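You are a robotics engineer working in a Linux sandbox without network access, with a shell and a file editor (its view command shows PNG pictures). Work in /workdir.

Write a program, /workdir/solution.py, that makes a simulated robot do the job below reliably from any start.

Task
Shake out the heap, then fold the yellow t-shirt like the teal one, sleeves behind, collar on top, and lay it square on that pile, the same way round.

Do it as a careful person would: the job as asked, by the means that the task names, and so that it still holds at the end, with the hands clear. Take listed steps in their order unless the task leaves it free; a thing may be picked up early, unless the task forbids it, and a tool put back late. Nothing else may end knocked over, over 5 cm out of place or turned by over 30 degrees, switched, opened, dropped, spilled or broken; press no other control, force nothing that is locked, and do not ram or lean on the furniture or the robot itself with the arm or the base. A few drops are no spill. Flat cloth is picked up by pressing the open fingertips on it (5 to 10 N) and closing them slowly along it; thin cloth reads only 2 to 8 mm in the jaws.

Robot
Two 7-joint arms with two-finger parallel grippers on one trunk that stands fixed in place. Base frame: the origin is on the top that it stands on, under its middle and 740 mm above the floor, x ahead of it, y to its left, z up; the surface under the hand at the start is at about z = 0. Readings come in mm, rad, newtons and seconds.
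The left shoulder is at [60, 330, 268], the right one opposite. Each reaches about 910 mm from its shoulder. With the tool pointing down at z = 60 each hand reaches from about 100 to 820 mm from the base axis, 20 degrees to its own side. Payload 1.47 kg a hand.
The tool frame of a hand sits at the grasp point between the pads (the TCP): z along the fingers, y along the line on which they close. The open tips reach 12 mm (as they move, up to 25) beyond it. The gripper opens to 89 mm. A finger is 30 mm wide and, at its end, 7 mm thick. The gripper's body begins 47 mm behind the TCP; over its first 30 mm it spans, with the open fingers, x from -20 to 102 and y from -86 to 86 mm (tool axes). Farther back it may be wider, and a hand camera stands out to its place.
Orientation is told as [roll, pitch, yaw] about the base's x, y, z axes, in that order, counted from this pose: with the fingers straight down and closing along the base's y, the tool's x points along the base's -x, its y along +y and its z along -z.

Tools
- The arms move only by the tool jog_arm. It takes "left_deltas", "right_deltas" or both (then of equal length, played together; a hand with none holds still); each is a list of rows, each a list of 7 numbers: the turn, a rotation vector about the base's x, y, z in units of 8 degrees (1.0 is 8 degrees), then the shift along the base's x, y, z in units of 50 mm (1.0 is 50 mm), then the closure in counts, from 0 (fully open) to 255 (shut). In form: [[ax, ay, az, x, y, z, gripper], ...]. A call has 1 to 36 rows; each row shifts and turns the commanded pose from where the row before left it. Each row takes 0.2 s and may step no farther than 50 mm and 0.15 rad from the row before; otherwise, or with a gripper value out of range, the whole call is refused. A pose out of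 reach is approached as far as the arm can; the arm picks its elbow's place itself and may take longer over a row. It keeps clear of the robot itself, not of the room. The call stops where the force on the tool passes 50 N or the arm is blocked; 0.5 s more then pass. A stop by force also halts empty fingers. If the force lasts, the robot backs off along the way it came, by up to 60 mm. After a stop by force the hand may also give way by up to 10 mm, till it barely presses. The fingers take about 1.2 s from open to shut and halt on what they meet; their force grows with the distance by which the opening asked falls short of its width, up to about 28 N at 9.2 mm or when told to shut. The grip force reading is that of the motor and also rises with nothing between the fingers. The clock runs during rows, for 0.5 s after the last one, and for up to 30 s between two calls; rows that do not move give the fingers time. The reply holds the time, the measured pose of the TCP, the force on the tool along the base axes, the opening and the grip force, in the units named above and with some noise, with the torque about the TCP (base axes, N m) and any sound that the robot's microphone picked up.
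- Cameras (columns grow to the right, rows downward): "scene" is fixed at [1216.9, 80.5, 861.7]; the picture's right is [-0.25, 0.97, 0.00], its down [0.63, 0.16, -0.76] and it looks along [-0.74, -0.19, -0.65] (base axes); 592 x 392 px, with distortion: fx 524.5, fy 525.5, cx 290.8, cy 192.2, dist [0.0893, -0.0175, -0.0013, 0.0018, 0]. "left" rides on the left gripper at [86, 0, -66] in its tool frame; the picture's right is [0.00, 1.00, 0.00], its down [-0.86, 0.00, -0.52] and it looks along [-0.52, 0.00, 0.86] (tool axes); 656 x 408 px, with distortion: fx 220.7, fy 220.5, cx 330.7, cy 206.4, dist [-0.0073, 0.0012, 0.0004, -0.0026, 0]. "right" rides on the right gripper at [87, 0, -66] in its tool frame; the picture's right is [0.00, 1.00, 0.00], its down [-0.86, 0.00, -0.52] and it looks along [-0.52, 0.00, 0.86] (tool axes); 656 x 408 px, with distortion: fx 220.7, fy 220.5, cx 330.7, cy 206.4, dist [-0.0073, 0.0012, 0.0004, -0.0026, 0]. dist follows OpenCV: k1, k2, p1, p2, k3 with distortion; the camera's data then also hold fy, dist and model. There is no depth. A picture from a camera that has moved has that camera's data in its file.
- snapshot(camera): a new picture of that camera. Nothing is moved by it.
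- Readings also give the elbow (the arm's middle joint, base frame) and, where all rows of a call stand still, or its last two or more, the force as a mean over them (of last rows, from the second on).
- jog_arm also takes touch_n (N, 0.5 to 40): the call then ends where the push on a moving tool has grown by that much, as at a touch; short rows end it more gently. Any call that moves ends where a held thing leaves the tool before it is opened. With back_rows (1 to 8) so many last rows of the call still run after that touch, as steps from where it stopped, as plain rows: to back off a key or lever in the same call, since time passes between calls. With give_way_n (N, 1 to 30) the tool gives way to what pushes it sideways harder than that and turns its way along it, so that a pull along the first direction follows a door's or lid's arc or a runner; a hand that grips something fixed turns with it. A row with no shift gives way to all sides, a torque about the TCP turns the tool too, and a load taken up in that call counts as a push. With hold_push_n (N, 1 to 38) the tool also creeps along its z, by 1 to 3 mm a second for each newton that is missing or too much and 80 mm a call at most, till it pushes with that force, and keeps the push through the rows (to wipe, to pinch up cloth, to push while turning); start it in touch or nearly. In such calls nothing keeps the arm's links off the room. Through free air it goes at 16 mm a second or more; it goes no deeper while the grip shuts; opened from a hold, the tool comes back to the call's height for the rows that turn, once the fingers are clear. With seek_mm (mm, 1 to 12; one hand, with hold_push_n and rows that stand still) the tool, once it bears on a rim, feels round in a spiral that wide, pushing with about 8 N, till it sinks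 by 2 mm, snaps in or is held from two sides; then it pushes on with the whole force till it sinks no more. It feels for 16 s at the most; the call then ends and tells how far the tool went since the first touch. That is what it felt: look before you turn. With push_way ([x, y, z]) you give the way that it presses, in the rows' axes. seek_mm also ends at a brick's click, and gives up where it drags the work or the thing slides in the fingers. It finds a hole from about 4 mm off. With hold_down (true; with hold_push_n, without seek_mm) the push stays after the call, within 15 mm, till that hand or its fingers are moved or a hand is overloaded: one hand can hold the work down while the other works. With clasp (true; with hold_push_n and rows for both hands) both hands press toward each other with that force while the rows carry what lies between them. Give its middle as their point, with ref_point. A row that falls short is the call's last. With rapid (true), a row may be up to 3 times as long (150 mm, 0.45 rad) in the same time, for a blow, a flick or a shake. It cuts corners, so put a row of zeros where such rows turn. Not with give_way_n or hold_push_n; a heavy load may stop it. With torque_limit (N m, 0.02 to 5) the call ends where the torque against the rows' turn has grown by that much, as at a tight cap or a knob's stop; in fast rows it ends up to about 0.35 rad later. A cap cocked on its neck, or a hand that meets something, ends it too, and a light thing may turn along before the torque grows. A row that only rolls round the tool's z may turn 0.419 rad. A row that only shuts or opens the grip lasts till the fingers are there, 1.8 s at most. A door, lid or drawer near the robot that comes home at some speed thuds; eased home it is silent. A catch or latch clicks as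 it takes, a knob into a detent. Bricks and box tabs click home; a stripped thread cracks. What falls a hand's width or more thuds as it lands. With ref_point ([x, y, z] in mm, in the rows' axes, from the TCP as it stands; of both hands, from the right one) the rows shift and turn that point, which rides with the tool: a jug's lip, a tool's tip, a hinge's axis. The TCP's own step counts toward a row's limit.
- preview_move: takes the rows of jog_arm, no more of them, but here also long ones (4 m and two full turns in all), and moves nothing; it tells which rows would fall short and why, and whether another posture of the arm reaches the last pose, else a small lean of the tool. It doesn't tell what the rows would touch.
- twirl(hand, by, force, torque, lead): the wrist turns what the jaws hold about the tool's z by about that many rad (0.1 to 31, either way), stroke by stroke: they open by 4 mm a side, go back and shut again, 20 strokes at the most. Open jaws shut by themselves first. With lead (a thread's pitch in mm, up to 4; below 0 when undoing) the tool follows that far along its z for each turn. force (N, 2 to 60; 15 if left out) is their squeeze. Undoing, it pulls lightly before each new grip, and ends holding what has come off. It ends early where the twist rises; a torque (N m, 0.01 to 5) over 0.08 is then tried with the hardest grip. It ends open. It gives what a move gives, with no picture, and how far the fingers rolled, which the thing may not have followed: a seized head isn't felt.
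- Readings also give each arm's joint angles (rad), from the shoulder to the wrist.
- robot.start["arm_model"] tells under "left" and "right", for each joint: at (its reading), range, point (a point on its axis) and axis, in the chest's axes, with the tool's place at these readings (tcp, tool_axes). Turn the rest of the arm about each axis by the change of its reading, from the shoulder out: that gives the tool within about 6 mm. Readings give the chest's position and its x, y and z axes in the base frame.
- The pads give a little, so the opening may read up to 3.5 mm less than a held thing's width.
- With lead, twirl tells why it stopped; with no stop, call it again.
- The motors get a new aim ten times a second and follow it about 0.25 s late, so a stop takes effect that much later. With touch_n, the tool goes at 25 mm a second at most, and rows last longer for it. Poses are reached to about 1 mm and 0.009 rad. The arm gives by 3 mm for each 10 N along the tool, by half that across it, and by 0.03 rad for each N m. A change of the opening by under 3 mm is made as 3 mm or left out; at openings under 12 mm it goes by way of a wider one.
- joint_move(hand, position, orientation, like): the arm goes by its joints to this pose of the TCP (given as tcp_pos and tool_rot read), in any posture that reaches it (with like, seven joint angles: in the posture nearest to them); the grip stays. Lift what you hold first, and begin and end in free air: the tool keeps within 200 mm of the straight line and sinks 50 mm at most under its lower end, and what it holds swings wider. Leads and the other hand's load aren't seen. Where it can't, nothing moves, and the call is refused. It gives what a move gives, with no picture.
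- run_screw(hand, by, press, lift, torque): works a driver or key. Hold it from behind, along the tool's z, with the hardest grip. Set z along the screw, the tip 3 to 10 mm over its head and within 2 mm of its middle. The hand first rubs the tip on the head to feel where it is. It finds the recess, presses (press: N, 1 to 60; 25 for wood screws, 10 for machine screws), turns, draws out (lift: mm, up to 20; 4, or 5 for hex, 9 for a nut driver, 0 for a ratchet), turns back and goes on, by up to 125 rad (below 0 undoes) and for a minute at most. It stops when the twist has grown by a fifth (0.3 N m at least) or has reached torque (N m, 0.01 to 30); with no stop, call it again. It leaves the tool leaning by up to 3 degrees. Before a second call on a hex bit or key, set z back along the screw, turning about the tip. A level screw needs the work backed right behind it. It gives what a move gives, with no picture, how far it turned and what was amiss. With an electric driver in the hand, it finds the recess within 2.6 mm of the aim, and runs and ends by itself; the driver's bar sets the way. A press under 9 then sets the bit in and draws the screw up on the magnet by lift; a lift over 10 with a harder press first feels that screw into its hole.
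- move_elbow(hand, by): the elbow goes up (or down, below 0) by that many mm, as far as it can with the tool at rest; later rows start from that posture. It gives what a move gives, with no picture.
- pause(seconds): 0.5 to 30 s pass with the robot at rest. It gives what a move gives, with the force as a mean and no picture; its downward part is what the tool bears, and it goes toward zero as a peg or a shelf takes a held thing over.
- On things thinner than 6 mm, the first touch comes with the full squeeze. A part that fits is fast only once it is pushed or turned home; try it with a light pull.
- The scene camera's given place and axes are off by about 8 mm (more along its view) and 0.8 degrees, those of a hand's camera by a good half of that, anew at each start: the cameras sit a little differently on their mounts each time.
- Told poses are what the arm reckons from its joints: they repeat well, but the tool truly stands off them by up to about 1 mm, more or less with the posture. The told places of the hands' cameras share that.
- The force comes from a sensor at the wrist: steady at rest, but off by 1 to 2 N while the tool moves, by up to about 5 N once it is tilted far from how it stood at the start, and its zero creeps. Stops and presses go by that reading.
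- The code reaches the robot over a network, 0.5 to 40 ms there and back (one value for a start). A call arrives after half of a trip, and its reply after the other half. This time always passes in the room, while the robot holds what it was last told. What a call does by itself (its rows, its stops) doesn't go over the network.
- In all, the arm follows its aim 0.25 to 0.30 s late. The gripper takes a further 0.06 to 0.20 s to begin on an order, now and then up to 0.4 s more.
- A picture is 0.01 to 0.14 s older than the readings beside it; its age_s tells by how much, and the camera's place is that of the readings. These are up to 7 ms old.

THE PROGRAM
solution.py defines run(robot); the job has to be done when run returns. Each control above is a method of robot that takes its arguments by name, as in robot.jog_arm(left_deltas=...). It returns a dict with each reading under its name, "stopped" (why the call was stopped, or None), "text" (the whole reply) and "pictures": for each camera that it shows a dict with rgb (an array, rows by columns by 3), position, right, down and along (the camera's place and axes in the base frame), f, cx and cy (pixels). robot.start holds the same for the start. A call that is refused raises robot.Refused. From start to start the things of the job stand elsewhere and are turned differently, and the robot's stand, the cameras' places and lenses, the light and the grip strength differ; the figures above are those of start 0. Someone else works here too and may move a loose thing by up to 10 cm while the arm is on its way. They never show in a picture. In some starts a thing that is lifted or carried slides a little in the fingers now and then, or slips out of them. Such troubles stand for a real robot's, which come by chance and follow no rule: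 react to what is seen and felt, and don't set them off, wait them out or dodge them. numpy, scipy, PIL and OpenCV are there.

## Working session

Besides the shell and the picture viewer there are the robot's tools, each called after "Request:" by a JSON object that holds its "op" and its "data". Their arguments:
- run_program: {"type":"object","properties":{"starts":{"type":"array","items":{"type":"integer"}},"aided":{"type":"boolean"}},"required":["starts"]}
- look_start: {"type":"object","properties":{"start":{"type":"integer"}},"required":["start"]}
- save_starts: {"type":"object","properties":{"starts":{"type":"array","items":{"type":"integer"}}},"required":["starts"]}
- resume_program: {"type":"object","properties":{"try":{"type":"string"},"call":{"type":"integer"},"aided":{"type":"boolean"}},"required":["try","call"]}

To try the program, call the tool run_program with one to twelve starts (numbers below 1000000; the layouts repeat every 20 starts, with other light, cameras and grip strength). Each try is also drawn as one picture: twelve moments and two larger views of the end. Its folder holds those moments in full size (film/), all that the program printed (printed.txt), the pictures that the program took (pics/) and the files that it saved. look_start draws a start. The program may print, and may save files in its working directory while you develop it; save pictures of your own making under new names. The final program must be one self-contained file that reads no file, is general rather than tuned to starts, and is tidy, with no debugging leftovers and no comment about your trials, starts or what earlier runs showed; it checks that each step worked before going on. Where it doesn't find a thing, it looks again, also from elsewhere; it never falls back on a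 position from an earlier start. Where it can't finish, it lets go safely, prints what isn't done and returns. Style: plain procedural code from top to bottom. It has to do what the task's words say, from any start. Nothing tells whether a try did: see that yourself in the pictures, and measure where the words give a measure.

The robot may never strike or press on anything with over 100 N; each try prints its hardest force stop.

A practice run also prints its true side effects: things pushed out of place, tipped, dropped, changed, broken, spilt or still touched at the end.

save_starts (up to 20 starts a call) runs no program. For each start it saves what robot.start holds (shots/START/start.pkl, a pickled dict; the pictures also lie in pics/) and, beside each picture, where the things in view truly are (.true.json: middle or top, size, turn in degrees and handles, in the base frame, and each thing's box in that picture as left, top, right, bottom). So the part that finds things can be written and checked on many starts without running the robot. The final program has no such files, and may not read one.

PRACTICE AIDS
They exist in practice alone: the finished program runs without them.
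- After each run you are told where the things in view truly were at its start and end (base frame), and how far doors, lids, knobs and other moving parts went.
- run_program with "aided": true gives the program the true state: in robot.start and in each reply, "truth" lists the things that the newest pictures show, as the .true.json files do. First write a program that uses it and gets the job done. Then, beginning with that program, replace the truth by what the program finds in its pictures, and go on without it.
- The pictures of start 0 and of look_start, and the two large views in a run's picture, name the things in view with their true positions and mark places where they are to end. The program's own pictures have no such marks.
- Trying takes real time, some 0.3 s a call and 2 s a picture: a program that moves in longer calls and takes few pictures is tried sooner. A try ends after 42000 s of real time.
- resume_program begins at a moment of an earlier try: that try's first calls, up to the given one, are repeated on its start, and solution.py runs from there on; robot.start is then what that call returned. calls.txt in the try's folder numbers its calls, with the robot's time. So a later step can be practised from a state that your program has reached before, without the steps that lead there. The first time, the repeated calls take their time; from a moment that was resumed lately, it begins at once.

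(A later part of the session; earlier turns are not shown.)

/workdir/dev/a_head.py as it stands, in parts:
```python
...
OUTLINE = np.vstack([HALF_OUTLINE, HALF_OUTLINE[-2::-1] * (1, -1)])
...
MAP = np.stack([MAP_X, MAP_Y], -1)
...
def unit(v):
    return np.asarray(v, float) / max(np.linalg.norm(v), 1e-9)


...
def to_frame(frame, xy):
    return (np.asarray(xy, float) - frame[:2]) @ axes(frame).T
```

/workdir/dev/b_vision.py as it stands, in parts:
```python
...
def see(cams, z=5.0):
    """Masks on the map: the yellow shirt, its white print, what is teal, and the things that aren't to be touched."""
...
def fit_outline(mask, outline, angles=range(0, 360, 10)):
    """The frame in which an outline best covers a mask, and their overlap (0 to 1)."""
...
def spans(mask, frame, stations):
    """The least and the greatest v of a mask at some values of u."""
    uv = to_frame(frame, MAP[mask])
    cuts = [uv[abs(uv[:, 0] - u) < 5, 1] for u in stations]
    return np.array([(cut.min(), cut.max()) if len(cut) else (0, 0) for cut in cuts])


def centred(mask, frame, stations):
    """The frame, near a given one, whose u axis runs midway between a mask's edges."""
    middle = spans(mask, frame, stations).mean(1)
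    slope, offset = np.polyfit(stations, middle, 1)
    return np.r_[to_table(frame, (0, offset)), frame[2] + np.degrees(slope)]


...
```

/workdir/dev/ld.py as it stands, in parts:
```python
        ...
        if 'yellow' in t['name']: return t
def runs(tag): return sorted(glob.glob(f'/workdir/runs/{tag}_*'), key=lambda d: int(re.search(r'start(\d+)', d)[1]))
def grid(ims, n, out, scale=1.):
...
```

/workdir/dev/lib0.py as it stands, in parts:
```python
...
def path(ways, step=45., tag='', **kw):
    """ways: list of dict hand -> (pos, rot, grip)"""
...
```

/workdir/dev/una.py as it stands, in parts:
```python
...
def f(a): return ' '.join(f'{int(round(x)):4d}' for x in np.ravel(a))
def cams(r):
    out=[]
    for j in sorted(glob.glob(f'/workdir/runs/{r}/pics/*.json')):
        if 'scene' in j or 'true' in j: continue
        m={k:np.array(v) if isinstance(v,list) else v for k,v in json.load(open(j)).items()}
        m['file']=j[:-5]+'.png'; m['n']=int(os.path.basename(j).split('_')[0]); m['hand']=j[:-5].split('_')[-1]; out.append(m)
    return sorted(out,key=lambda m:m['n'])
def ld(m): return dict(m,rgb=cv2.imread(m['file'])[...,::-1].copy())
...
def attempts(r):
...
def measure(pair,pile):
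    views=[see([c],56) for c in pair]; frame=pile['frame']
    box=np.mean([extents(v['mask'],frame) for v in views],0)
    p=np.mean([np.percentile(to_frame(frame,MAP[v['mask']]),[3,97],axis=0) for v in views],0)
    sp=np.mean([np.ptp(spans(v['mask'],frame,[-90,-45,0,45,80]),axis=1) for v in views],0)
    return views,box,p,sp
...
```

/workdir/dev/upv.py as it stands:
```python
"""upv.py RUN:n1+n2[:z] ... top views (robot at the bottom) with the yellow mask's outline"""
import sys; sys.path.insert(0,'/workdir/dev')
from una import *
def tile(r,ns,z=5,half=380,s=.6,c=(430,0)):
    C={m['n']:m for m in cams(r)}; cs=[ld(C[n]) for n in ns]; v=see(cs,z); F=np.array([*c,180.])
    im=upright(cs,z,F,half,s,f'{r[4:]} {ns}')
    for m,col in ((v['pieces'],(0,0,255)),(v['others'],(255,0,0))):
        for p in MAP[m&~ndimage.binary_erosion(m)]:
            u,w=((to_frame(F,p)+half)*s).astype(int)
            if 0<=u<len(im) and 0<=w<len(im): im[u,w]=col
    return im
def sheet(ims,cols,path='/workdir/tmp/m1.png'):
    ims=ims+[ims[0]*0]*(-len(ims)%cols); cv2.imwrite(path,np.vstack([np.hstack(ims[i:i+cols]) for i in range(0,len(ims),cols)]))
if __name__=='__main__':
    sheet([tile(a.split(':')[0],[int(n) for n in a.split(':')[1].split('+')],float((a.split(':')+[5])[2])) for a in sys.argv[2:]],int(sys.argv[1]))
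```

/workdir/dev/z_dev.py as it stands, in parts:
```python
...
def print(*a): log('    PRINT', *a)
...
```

View /workdir/tmp/m1.png

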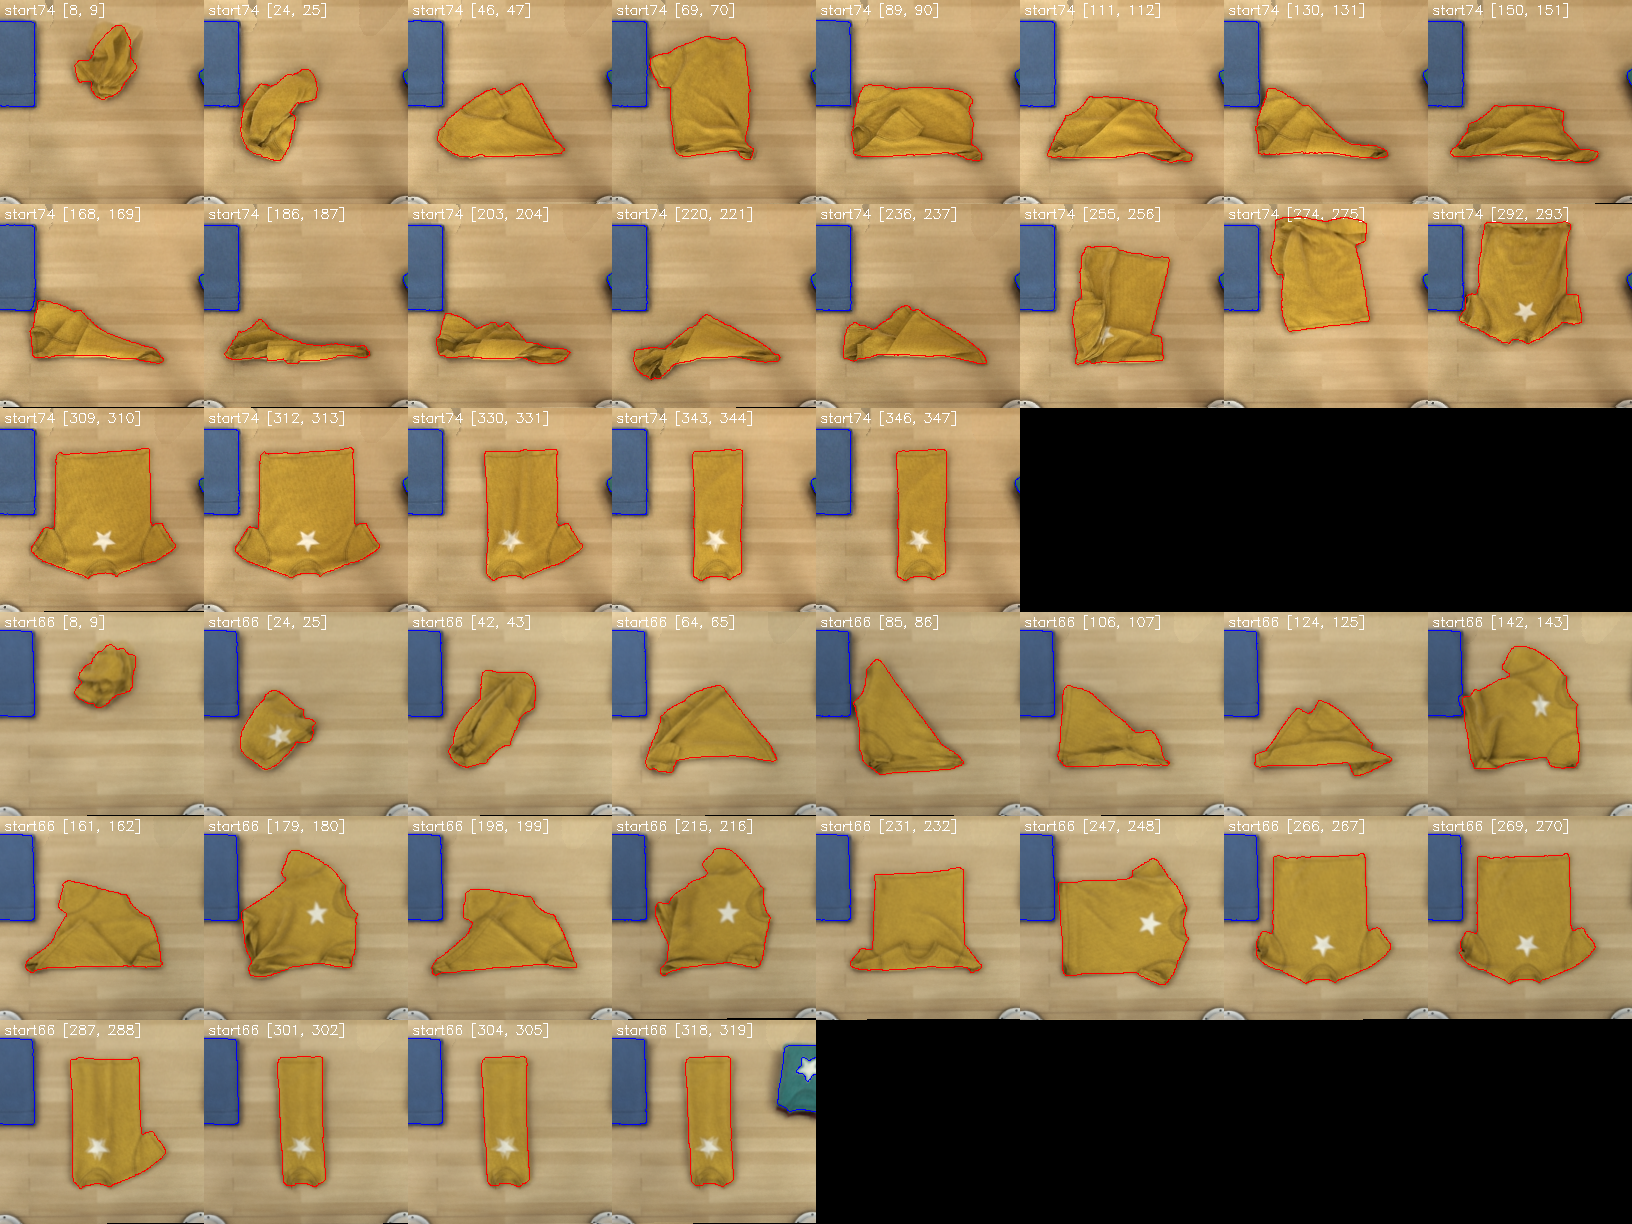

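```bash
cd /workdir; python - <<'E'
import sys; sys.path.insert(0,'/workdir/dev')
from upv import *
r='019_start74'; C={c['n']:c for c in cams(r)}
ims=[cv2.imread(C[n]['file']) for n in (366,368,370)]+[cv2.resize(cv2.imread(f'runs/{r}/film/08_602s.png'),(656,408))]
sheet(ims,2)
for n in (366,368,370): print(n,C[n]['position'],C[n]['right'],C[n]['along'])
E
```

```text
366 [ 202.3 -130.1  515.8] [0.0024 1.     0.001 ] [ 5.161e-01 -4.000e-04 -8.566e-01]
368 [ 529.3 -534.   389.4] [-0.8641 -0.5033  0.0021] [-0.2646  0.4507 -0.8526]
370 [ 401.7 -314.7  389.8] [ 0.868   0.4965 -0.0019] [ 0.2543 -0.4477 -0.8572]
```

View /workdir/tmp/m1.png

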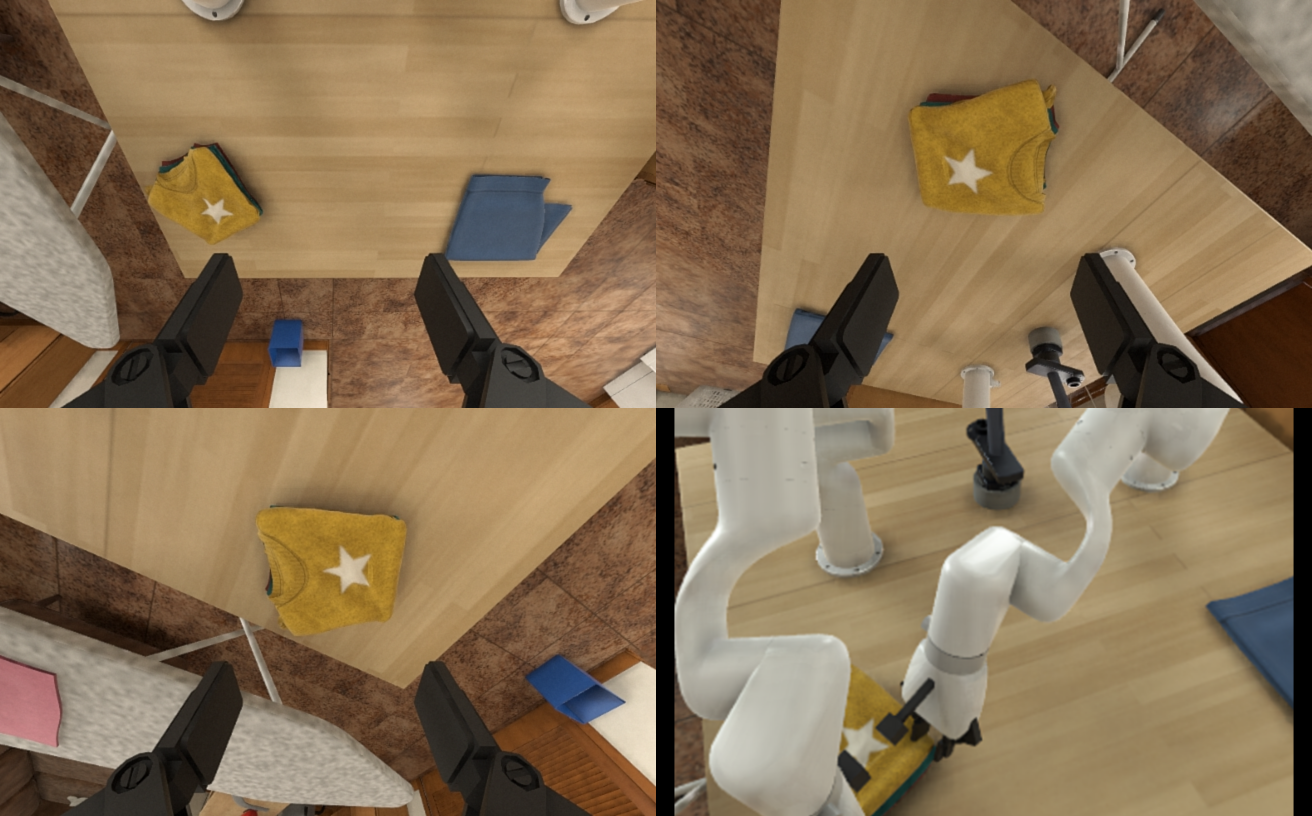

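```bash
cd /workdir; python - <<'E'
import sys; sys.path.insert(0,'/workdir/dev')
from upv import *
r='019_start74'; C={c['n']:c for c in cams(r)}
def ray(c,p): return c['along']+c['right']*(p[0]-c['cx'])/c['f']+c['down']*(p[1]-c['cy'])/c['fy']
L={366:((0,110),(100,252)),368:((537,0),(656,160)),370:((0,199),(315,307))}
N={n:unit(np.cross(ray(C[n],a),ray(C[n],b))) for n,(a,b) in L.items()}
for x in (200,400,600):
    A=np.array([N[n][1:] for n in N]); b=np.array([N[n]@C[n]['position']-N[n][0]*x for n in N]); s=np.linalg.lstsq(A,b,rcond=None)[0]; print(x,s.round(),(A@s-b).round())
# table edge
for n,ps in ((366,((50,0),(183,276))),(370,((0,100),(403,280)))):
    for p in ps: d=ray(C[n],p); print('table',(C[n]['position']-d*C[n]['position'][2]/d[2]).round())
E
python - <<'E'
import sys,pickle,glob; sys.path.insert(0,'/workdir/dev')
import numpy as np,cv2
ims=[cv2.resize(cv2.imread(f'/workdir/shots/{n}/pics/000_scene.png'),None,fx=.5,fy=.5,interpolation=cv2.INTER_AREA) for n in range(20)]
cv2.imwrite('/workdir/tmp/m1.png',np.vstack([np.hstack(ims[i:i+5]) for i in range(0,20,5)]))
E
```

```text
200 [-656.  134.] [-0.  0.  0.]
400 [-678.  119.] [-2.  0.  2.]
600 [-699.  103.] [-3.  0.  4.]
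table [  91. -619.    0.]
table [ 785. -628.    0.]
table [ -41. -609.    0.]
table [ 789. -618.    0.]
```

View /workdir/tmp/m1.png

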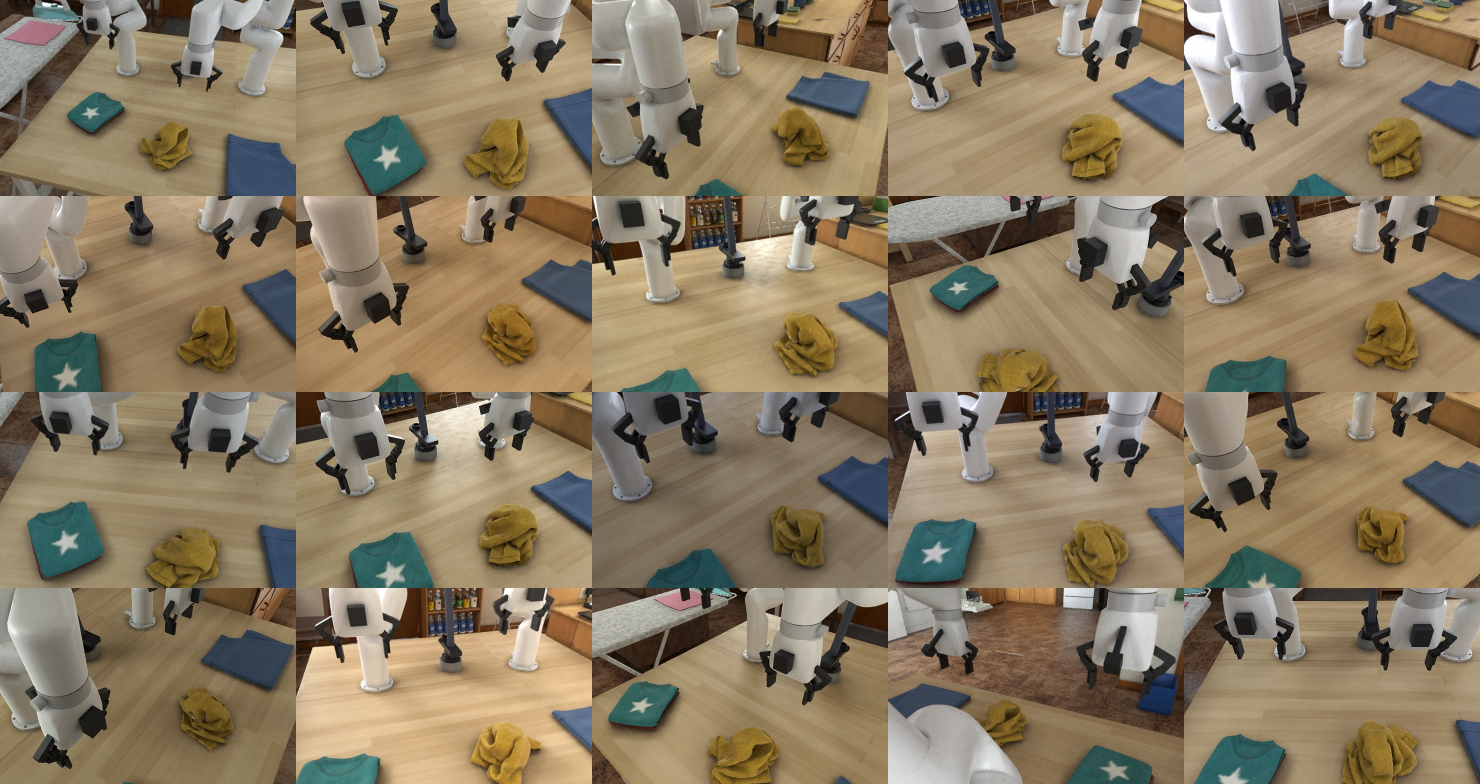

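```bash
cd /workdir; python - <<'E'
import sys; sys.path.insert(0,'/workdir/dev')
from upv import *
r='019_start72'; C=cams(r); print(' '.join(f"{c['n']}{c['hand'][0]}:{c['position'][2]:.0f}" for c in C if 130<c['n']<260))
C={c['n']:c for c in cams('019_start74')}; v=see([ld(C[69]),ld(C[70])]); print('74 look 69',fit_outline(v['mask'],OUTLINE))
# strip edges against the left and right finger, for every stack
for tag in ('018','019'):
  for d in sorted(glob.glob(f'runs/{tag}_*')):
    r=d.split('/')[-1]; C,first,A=attempts(r)
    for a in A:
        i=a['at']; L,R=C[i+2],C[i+3]
        if L['hand']!='left' or R['hand']!='right': print(r,'?'); continue
        S=[k for k in range(i) if C[k]['hand']=='left' and C[k]['position'][2]>500][-1]
        v=see([ld(C[S]),ld(C[S+1])],8); F=centred(v['mask'],np.array([650,10,180.]),np.arange(110,371,20)); top=to_frame(F,MAP[v['mask']])[:,0].max()
        w=np.ptp(spans(v['mask'],F,top-np.array([400,210,50])),axis=1); out=[]
        for c,s in ((L,-1),(R,1)):
            x=-0.52*c['along']-0.856*c['down']; z=0.856*c['along']-0.52*c['down']; tip=c['position']-86*x+90*z
            cv=see([ld(c)],8); uv=to_frame(F,MAP[cv['pieces']]); t=to_frame(F,tip[:2]); e=(s*uv[abs(uv[:,0]-t[0])<30,1]); out.append(e.max()-s*t[1] if len(e) else 99)
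        views,box,p,sp=measure(a['looks'][0],a['pile'])
        print(r,'strip hem/mid/collar',f(w),'finger to edge L R',f(out),'-> edges',f(box[:,1]),'sum',f(box[:,1].sum()),'fold',f(sp[1]),'u',f(box[:,0]), 'cams',f([L['along'][1]*10,R['along'][1]*10]))
E
```

```text
145l:517 146r:516 148l:517 149r:516 152r:390 154r:390 156l:154 157r:152 168l:518 169r:515 172l:154 173r:152 182l:517 183r:516 185l:518 186r:516 188r:390 190r:390 192l:125 193r:147 201l:126 208l:127 224l:517 225r:516 227l:516 228r:516 230r:259 235r:153 247l:517 248r:515 250l:154 251r:153
74 look 69 (array([234.16764529,  10.48997171,   2.61234711]), np.float64(0.7160224352775398))
018_start40 strip hem/mid/collar  178  160  168 finger to edge L R   18    7 -> edges  112  112 sum  224 fold  182 u  116  109 cams   -7    6
018_start42 strip hem/mid/collar  176  174  178 finger to edge L R   18   20 -> edges  118   98 sum  217 fold  192 u  118  109 cams   -7    6
018_start43 strip hem/mid/collar  183  163  163 finger to edge L R   19    9 -> edges  113  104 sum  217 fold  189 u  117  110 cams   -7    6
018_start44 strip hem/mid/collar  178  162  164 finger to edge L R   11   11 -> edges  103   97 sum  200 fold  178 u  112  109 cams   -7    6
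018_start45 strip hem/mid/collar  179  167  175 finger to edge L R   16   17 -> edges  120   93 sum  214 fold  181 u  116  109 cams   -7    6
018_start45 strip hem/mid/collar  180  174  172 finger to edge L R   18   21 -> edges  106  103 sum  208 fold  185 u  114  105 cams   -7    6
018_start46 strip hem/mid/collar  182  180  182 finger to edge L R   27   18 -> edges  112  120 sum  232 fold  195 u  112  105 cams   -7    6
018_start46 strip hem/mid/collar  184  166  172 finger to edge L R   29   14 -> edges  113  104 sum  217 fold  181 u  110  108 cams   -7    6
018_start47 strip hem/mid/collar  181  163  163 finger to edge L R    8   28 -> edges  101  105 sum  207 fold  173 u  110  107 cams   -7    6
018_start49 strip hem/mid/collar  173  165  177 finger to edge L R   21   14 -> edges  111  106 sum  217 fold  184 u  116  101 cams   -7    6
018_start50 strip hem/mid/collar  186  168  172 finger to edge L R   16   13 -> edges  127  110 sum  237 fold  197 u  119  112 cams    2    6
018_start50 strip hem/mid/collar  192  174  168 finger to edge L R   22   14 -> edges  104  116 sum  220 fold  189 u  112  116 cams    2    6
018_start53 strip hem/mid/collar  164  162  174 finger to edge L R   20    5 -> edges   97  112 sum  209 fold  179 u  112  114 cams   -7    6
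018_start57 strip hem/mid/collar  162  158  166 finger to edge L R    3   20 -> edges  101  108 sum  209 fold  174 u  103  111 cams    2    6
018_start59 strip hem/mid/collar  174  168  168 finger to edge L R   18   18 -> edges  104  100 sum  203 fold  181 u  114  109 cams   -7    6
019_start60 strip hem/mid/collar  170  160  162 finger to edge L R   14   14 -> edges  111   97 sum  208 fold  174 u  107  112 cams   -7    6
019_start61 strip hem/mid/collar  156  149  152 finger to edge L R    9    8 -> edges  103   90 sum  193 fold  164 u  102  119 cams    2    6
019_start66 strip hem/mid/collar  150  142  142 finger to edge L R    5    4 -> edges  124  109 sum  234 fold  166 u  100  133 cams   -7    6
019_start66 strip hem/mid/collar  172  156  158 finger to edge L R   17   11 -> edges  103  107 sum  210 fold  174 u  107  106 cams   -7    6
019_start68 strip hem/mid/collar  164  154  154 finger to edge L R    6    9 -> edges  100   96 sum  196 fold  172 u  111  115 cams    2    6
019_start69 strip hem/mid/collar  164  150  149 finger to edge L R    4   10 -> edges  124  100 sum  224 fold  170 u  107  111 cams   -7    6
019_start69 strip hem/mid/collar  171  156  147 finger to edge L R    4   15 -> edges  114  104 sum  218 fold  175 u  109  117 cams   -7    6
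019_start70 strip hem/mid/collar  160  154  154 finger to edge L R    7   15 -> edges  107   91 sum  198 fold  165 u  100  114 cams    2    6
019_start70 strip hem/mid/collar  158  143  137 finger to edge L R    0   13 -> edges  126  106 sum  232 fold  169 u  102  121 cams    2    6
019_start70 strip hem/mid/collar  149  145  151 finger to edge L R    2   16 -> edges  104  108 sum  212 fold  166 u   99  117 cams    2    6
019_start71 strip hem/mid/collar  160  148  150 finger to edge L R    6    5 -> edges  112   95 sum  206 fold  167 u  105  115 cams   -7    6
019_start72 strip hem/mid/collar  150  144  150 finger to edge L R    6    7 -> edges  119  109 sum  228 fold  167 u  104  123 cams   -7    6
019_start72 strip hem/mid/collar  158  160  160 finger to edge L R   12   15 -> edges  128  101 sum  229 fold  173 u  104  112 cams   -7    6
019_start74 strip hem/mid/collar  166  158  162 finger to edge L R   14    5 -> edges   93  121 sum  214 fold  182 u  111  106 cams    2    6
019_start74 strip hem/mid/collar  176  162  164 finger to edge L R   14    9 -> edges  108  100 sum  208 fold  178 u  104  116 cams    2    6
019_start75 strip hem/mid/collar  173  159  157 finger to edge L R   16   16 -> edges  109  110 sum  219 fold  169 u  104  118 cams    2    6
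019_start76 strip hem/mid/collar  168  160  158 finger to edge L R   16    6 -> edges  101   90 sum  192 fold  168 u  107  109 cams   -7    6
019_start76 strip hem/mid/collar  161  153  151 finger to edge L R    7    4 -> edges  119   93 sum  212 fold  166 u  106  109 cams   -7    6
019_start78 strip hem/mid/collar  168  160  160 finger to edge L R   11   15 -> edges  118  103 sum  221 fold  182 u  111  119 cams   -7    6
```

```bash
cd /workdir; ls; ls dev keep keep/*; wc -l dev/*.py; cat dev/build.sh
```

```text
dev
keep
pics
runs
shots
solution.py
start0
tmp
dev:
a_head.py
arms.py
att.py
b_vision.py
brief.py
build.sh
c_motion.py
d_task.py
e1.py
e2.py
e3.py
fin.py
fits.py
folds.py
kin.py
ld.py
lib0.py
lib1.py
m2.py
meas.py
mock.py
mont.py
pics.py
seq.py
tv.py
una.py
upv.py
vis0.py
y_var.py
z_dev.py

keep:
v15
v16
v17
v18
v19

keep/v15:
a_head.py
b_vision.py
c_motion.py
d_task.py
y_var.py
z_dev.py

keep/v16:
a_head.py
c_motion.py
d_task.py
mock.py

keep/v17:
a_head.py
b_vision.py
c_motion.py
d_task.py
y_var.py
z_dev.py

keep/v18:
a_head.py
b_vision.py
c_motion.py
d_task.py
solution.py
y_var.py
z_dev.py

keep/v19:
a_head.py
b_vision.py
c_motion.py
d_task.py
solution.py
y_var.py
z_dev.py
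    91 dev/a_head.py
    16 dev/arms.py
    46 dev/att.py
   203 dev/b_vision.py
    16 dev/brief.py
   228 dev/c_motion.py
   481 dev/d_task.py
    12 dev/e1.py
    81 dev/e2.py
    26 dev/e3.py
    33 dev/fin.py
    18 dev/fits.py
    20 dev/folds.py
    32 dev/kin.py
    19 dev/ld.py
    53 dev/lib0.py
    96 dev/lib1.py
    21 dev/m2.py
    13 dev/meas.py
    96 dev/mock.py
    25 dev/mont.py
    10 dev/pics.py
    14 dev/seq.py
    29 dev/tv.py
    62 dev/una.py
    15 dev/upv.py
    23 dev/vis0.py
     6 dev/y_var.py
    93 dev/z_dev.py
  1878 total
#!/bin/sh
cd /workdir
if [ "$1" = final ]; then cat dev/a_head.py dev/b_vision.py dev/c_motion.py dev/d_task.py > solution.py
else cat dev/a_head.py dev/b_vision.py dev/c_motion.py dev/d_task.py dev/z_dev.py dev/y_var.py > solution.py; fi
```

```bash
cd /workdir; cat dev/a_head.py dev/b_vision.py
```

```text
"""Shakes out the yellow t-shirt, folds it like the teal one and lays it on that pile.

Lengths are in mm and angles in degrees, in the base frame.
"""
import itertools

import cv2
import numpy as np
from scipy import ndimage, optimize
from scipy.spatial.transform import Rotation

HANDS = ("left", "right")
SIDE = {"left": 1, "right": -1}
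OTHER = {"left": "right", "right": "left"}
SHUT = 0.0
PINCH = 45.0  # the opening from which cloth is pinched up
OPEN = 89.0
FINGER = 24.0  # from the TCP to the shut fingertips
WRIST_BACK, WRIST_ASIDE = 271.0, 76.0  # from the shut fingertips to the wrist's centre
UPPER_ARM, FOREARM, FOREARM_ASIDE = 298.0, 351.0, 70.0
SHORTEST, LONGEST = 155.0, 628.0  # from the shoulder to the wrist's centre
SHOULDER = {hand: np.array([60.0, 330.0 * SIDE[hand], 268.0]) for hand in HANDS}
LOOKOUT_JOINTS = [0.72, -0.45, 0.0, 1.85, 0.0, 1.75, -2.42]
# Balls (x, y, z, radius) that enclose a hand which points down, from its fingertips.
HAND_BALLS = np.array([(0, 0, 24, 30), (0, 50, 79, 38), (0, -50, 79, 38), (0, 0, 124, 58), (-80, 0, 99, 28),
                       (0, 0, 194, 50), (0, 0, 271, 55)], float)

# The flat shirt: u runs from the hem to the collar, v across it.
HALF_OUTLINE = np.array([(0, 157), (258, 157), (243, 196), (335, 240), (388, 140), (427, 55), (417, 0)], float)
OUTLINE = np.vstack([HALF_OUTLINE, HALF_OUTLINE[-2::-1] * (1, -1)])
LENGTH = HALF_OUTLINE[:, 0].max()
HALF_WIDTH = HALF_OUTLINE[0, 1]
CORNERS = np.array([(-1, -1), (1, -1), (1, 1), (-1, 1)])
COLLAR_X = 225.0  # where the collar lies for folding
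PILE_TOP = 42.0
TOLERANCE = 25.0  # of the folded shirt's size and edges
GIVE = 10.0  # the shirt is folded this much narrower than the pile, as its folds open a little when it is carried
IN_PLACE = 30.0  # how near to its old place the pile is put back
LEFT_REACH = 835.0  # from the left shoulder to the farthest place at which that hand lays cloth on the pile
PATIENCE = 1200.0  # seconds after which nothing is begun anew

# The map of the table top into which all pictures are drawn.
CELL = 2.0
MAP_X, MAP_Y = np.meshgrid(np.arange(70, 790, CELL), np.arange(-610, 610, CELL), indexing="ij")
MAP = np.stack([MAP_X, MAP_Y], -1)
SIMPLEX = np.array([(0, 0, 0), (20, 0, 0), (0, 20, 0), (0, 0, 4)], float)  # first steps in fitting a frame

# The robot's last reply, each hand's yaw and asked opening, where other things were first seen,
# and the pile with the shift by which it is out of its place, once it has been slid.
now = {"robot": None, "reply": None, "yaw": {}, "jaws": {}, "others": None, "pile": None, "slid": None}


class Trouble(Exception):
    """A step did not work; the caller lets go and looks again."""


# ---------------------------------------------------------------- plane geometry

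def unit(v):
    return np.asarray(v, float) / max(np.linalg.norm(v), 1e-9)


def angle_of(v):
    return float(np.degrees(np.arctan2(v[1], v[0])))


def toward(angle):
    return np.array([np.cos(np.radians(angle)), np.sin(np.radians(angle))])


def wrap(angle):
    return (angle + 180) % 360 - 180


def distance(a, b):
    return np.linalg.norm(np.subtract(a, b), axis=-1)


def axes(frame):
    """The u and v axes of a frame (x, y, angle), as rows."""
    return np.array([toward(frame[2]), toward(frame[2] + 90)])


def to_table(frame, uv):
    return np.asarray(uv, float) @ axes(frame) + frame[:2]


def to_frame(frame, xy):
    return (np.asarray(xy, float) - frame[:2]) @ axes(frame).T


# ---------------------------------------------------------------- seeing

def project(cam, points):
    d = np.asarray(points, float) - cam["position"]
    depth = np.maximum(d @ cam["along"], 1e-3)
    x, y = d @ cam["right"] / depth, d @ cam["down"] / depth
    k1, k2, p1, p2, k3 = cam["dist"]
    r2 = np.minimum(x * x + y * y, 9.0)
    k = 1 + r2 * (k1 + r2 * (k2 + r2 * k3))
    u = x * k + 2 * p1 * x * y + p2 * (r2 + 2 * x * x)
    v = y * k + p1 * (r2 + 2 * y * y) + 2 * p2 * x * y
    return np.stack([cam["f"] * u + cam["cx"], cam["fy"] * v + cam["cy"]], -1)


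def top_view(cams, z):
    """The pictures drawn on the map for things at height z, and where the map is seen at all."""
    points = np.dstack([MAP, np.full_like(MAP_X, z)])
    total, weights = np.zeros(points.shape, np.float32), np.zeros(MAP_X.shape, np.float32)
    for cam in cams:
        rgb = np.asarray(cam["rgb"]).astype(np.float32)
        soft = cv2.blur(rgb, (5, 5))
        fingers = (soft.max(2) < 85) & (np.ptp(soft, axis=2) < 0.2 * soft.max(2) + 4)
        fingers[:int(cam["cy"])] = False
        clear = ~ndimage.binary_dilation(ndimage.binary_opening(fingers, iterations=2), iterations=5)
        uv = project(cam, points).astype(np.float32)
        weight = cv2.remap(clear.astype(np.float32), uv[..., 0], uv[..., 1], cv2.INTER_NEAREST)
        weight *= (300 / np.linalg.norm(points - cam["position"], axis=2)) ** 12
        total += weight[..., None] * cv2.remap(rgb, uv[..., 0], uv[..., 1], cv2.INTER_LINEAR,
                                               borderMode=cv2.BORDER_REPLICATE)
        weights += weight
    return total / np.maximum(weights, 1e-20)[..., None], weights > 0


def largest(mask):
    labels, count = ndimage.label(mask)
    return labels == 1 + np.argmax(np.bincount(labels.ravel())[1:]) if count else mask


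def area(mask):
    return mask.sum() * CELL ** 2


def see(cams, z=5.0):
    """Masks on the map: the yellow shirt, its white print, what is teal, and the things that aren't to be touched."""
    rgb, seen = top_view(cams, z)
    r, g, b = np.moveaxis(cv2.GaussianBlur(rgb, (0, 0), 0.6) + 1, 2, 0)
    warm = seen & (g / r > 0.62) & (g / r < 1.0) & (g > 25)
    wood = warm & (b / g > 0.62)
    wood_blue = np.median((b / g)[wood]) if wood.sum() > 500 else 0.75
    yellow = ndimage.binary_opening(warm & (b / g < 0.74 * wood_blue), iterations=2)
    mask = ndimage.binary_fill_holes(largest(yellow))
    wood_cool = np.median((b / r)[wood]) if wood.sum() > 500 else 0.65
    white = mask & (b / r > 1.2 * wood_cool) & (g > 0.9 * np.median(g[yellow])) if mask.any() else mask
    teal = ndimage.binary_opening(seen & (r < 0.68 * g) & (b < 1.22 * g) & (b > 0.7 * g), iterations=2)
    others = ndimage.binary_opening(seen & (b > 1.3 * r), iterations=3)
    return {"mask": mask, "pieces": mask | yellow, "print": white, "teal": teal, "others": others,
            "shade": np.log(r + g), "seen": seen, "z": z}


def face_up(view):
    return area(view["print"]) > 300


def near_others(view, margin):
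    """Where the map is within a margin of the other things; their known places count, as the shirt may hide them."""
    others = view["others"] | now["others"] | (footprint(now["pile"]) if now["pile"] else False)
    return CELL * ndimage.distance_transform_edt(~others) < margin


def crowded(view, spot):
    """Whether fingers that come down at a spot might meet one of the other things."""
    return near_others(view, 42)[distance(MAP, spot) < CELL].any()


def drift(view, close, spot):
    """How far the cloth round a spot lies, in a close view, from where an earlier view shows it."""
    window = close["seen"] & view["seen"] & (np.linalg.norm(MAP - spot, axis=2) < 80)
    rows, columns = np.nonzero(window)
    before = np.pad(view["mask"], 12)

    def mismatch(shift):
        return np.mean(before[rows + 12 - shift[0], columns + 12 - shift[1]] != close["pieces"][window])

    if len(rows) < 500:
        return np.zeros(2)
    best = min(itertools.product(range(-12, 13), repeat=2), key=lambda s: mismatch(s) + 0.003 * np.hypot(*s))
    if mismatch(best) > 0.15:
        raise Trouble("the cloth is not where it was")
    return CELL * np.array(best)


def drawn(polygon):
    """A polygon on the table as a mask on the map."""
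    cells = (polygon - MAP[0, 0])[:, ::-1] / CELL
    return cv2.fillPoly(np.zeros(MAP_X.shape, np.uint8), [np.round(cells * 16).astype(np.int32)], 1, shift=4) > 0


def overlap(a, b):
    return (a & b).sum() / max((a | b).sum(), 1)


def fit_outline(mask, outline, angles=range(0, 360, 10)):
    """The frame in which an outline best covers a mask, and their overlap (0 to 1)."""
    middle = MAP[mask].mean(0)
    own = drawn(outline + (200, 0))
    own_middle, both = MAP[own].mean(0) - (200, 0), own.sum() + mask.sum()

    def misfit(frame):
        shared = (mask & drawn(to_table(frame, outline))).sum()
        return -shared / (both - shared)

    guesses = sorted((np.r_[middle - own_middle @ axes((0, 0, a)), a] for a in angles), key=misfit)
    seeds = [guesses[0]] + [g for g in guesses if abs(wrap(g[2] - guesses[0][2])) > 60][:1]
    fits = [optimize.minimize(misfit, seed, method="Nelder-Mead",
                              options={"initial_simplex": seed + SIMPLEX,
                                       "xatol": 0.5, "fatol": 2e-4}) for seed in seeds]
    best = min(fits, key=lambda fit: fit.fun)
    return best.x, -best.fun


def top_edge(v):
    """The u of the flat shirt's top edge, along its shoulders and its collar."""
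    return np.interp(np.abs(v), HALF_OUTLINE[:2:-1, 1], HALF_OUTLINE[:2:-1, 0])


def fit_shoulders(mask, frame, reach):
    """The frame, near a given one, that suits the top edge out to v = reach, and by how many mm the edge misses it."""
    depth = CELL * (ndimage.distance_transform_edt(mask) - ndimage.distance_transform_edt(~mask))
    v = np.arange(-reach, reach + 1, 5)
    edge = np.c_[top_edge(v) - LENGTH, v]

    def miss(neck):
        gaps = ndimage.map_coordinates(depth, ((to_table(neck, edge) - MAP[0, 0]) / CELL).T, order=1, cval=-50)
        return np.sqrt(np.mean(gaps ** 2))

    guess = np.r_[to_table(frame, (LENGTH, 0)), frame[2]]
    neck = optimize.minimize(lambda n: miss(n) + 0.03 * np.linalg.norm((n - guess) * (1, 1, 2)), guess,
                             method="Nelder-Mead", options={"initial_simplex": guess + SIMPLEX, "xatol": 0.2}).x
    return np.r_[to_table(neck, (-LENGTH, 0)), neck[2]], miss(neck)


def neck_of(mask, frame):
    """The middle of the collar, on the table."""
    return to_table(fit_shoulders(mask, frame, 80)[0], (LENGTH, 0))


def extreme(mask, direction, near, radius):
    """The point of a mask, within a radius of a place, that lies farthest in a direction."""
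    points = MAP[mask]
    points = points[np.linalg.norm(points - near, axis=1) < radius]
    if len(points) < 20:
        raise Trouble("the cloth is not where it was")
    reach = points @ unit(direction)
    return points[reach > reach.max() - 3].mean(0)


def inside(mask, tip, depth):
    """The place that lies some way into the cloth from one of its tips."""
    points = MAP[mask]
    gaps = distance(points, tip)
    return tip + depth * unit(points[gaps < gaps.min() + 55].mean(0) - tip)


def spans(mask, frame, stations):
    """The least and the greatest v of a mask at some values of u."""
    uv = to_frame(frame, MAP[mask])
    cuts = [uv[abs(uv[:, 0] - u) < 5, 1] for u in stations]
    return np.array([(cut.min(), cut.max()) if len(cut) else (0, 0) for cut in cuts])


def centred(mask, frame, stations):
    """The frame, near a given one, whose u axis runs midway between a mask's edges."""
    middle = spans(mask, frame, stations).mean(1)
    slope, offset = np.polyfit(stations, middle, 1)
    return np.r_[to_table(frame, (0, offset)), frame[2] + np.degrees(slope)]


def creasing(view, region):
    """How sharply the shade changes on the plain cloth in a region: about 0.025 if it is smooth, 0.05 at a pleat."""
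    plain = region & ndimage.binary_erosion(view["mask"], iterations=8)
    plain &= ~ndimage.binary_dilation(view["print"], iterations=7)
    return np.percentile(ndimage.gaussian_gradient_magnitude(view["shade"], 1.2)[plain], 97) if plain.any() else 1.0


def see_pile(cams):
    """The teal shirt's frame and size, or None. Its u axis points away from the print, to the collar."""
    teal = largest(see(cams, PILE_TOP - 2)["teal"])
    mask = ndimage.binary_fill_holes(teal)
    if area(mask) < 25000:
        return None
    points, star = MAP[mask], mask & ~teal
    _, size, turn = cv2.minAreaRect(points.astype(np.float32))
    turn += 0 if size[0] > size[1] else 90
    if star.any() and (MAP[largest(star)].mean(0) - points.mean(0)) @ toward(turn) > 0:
        turn += 180
    frame = centred(mask, np.r_[points.mean(0), turn % 360], np.arange(-70, 71, 10))
    low, high = np.percentile(to_frame(frame, points), [0.3, 99.7], axis=0)
    frame[:2] = to_table(frame, (low + high) / 2)
    return {"frame": frame, "size": high - low + (2 * CELL, CELL)}


def footprint(pile):
    return drawn(to_table(pile["frame"], CORNERS * pile["size"] / 2))
```

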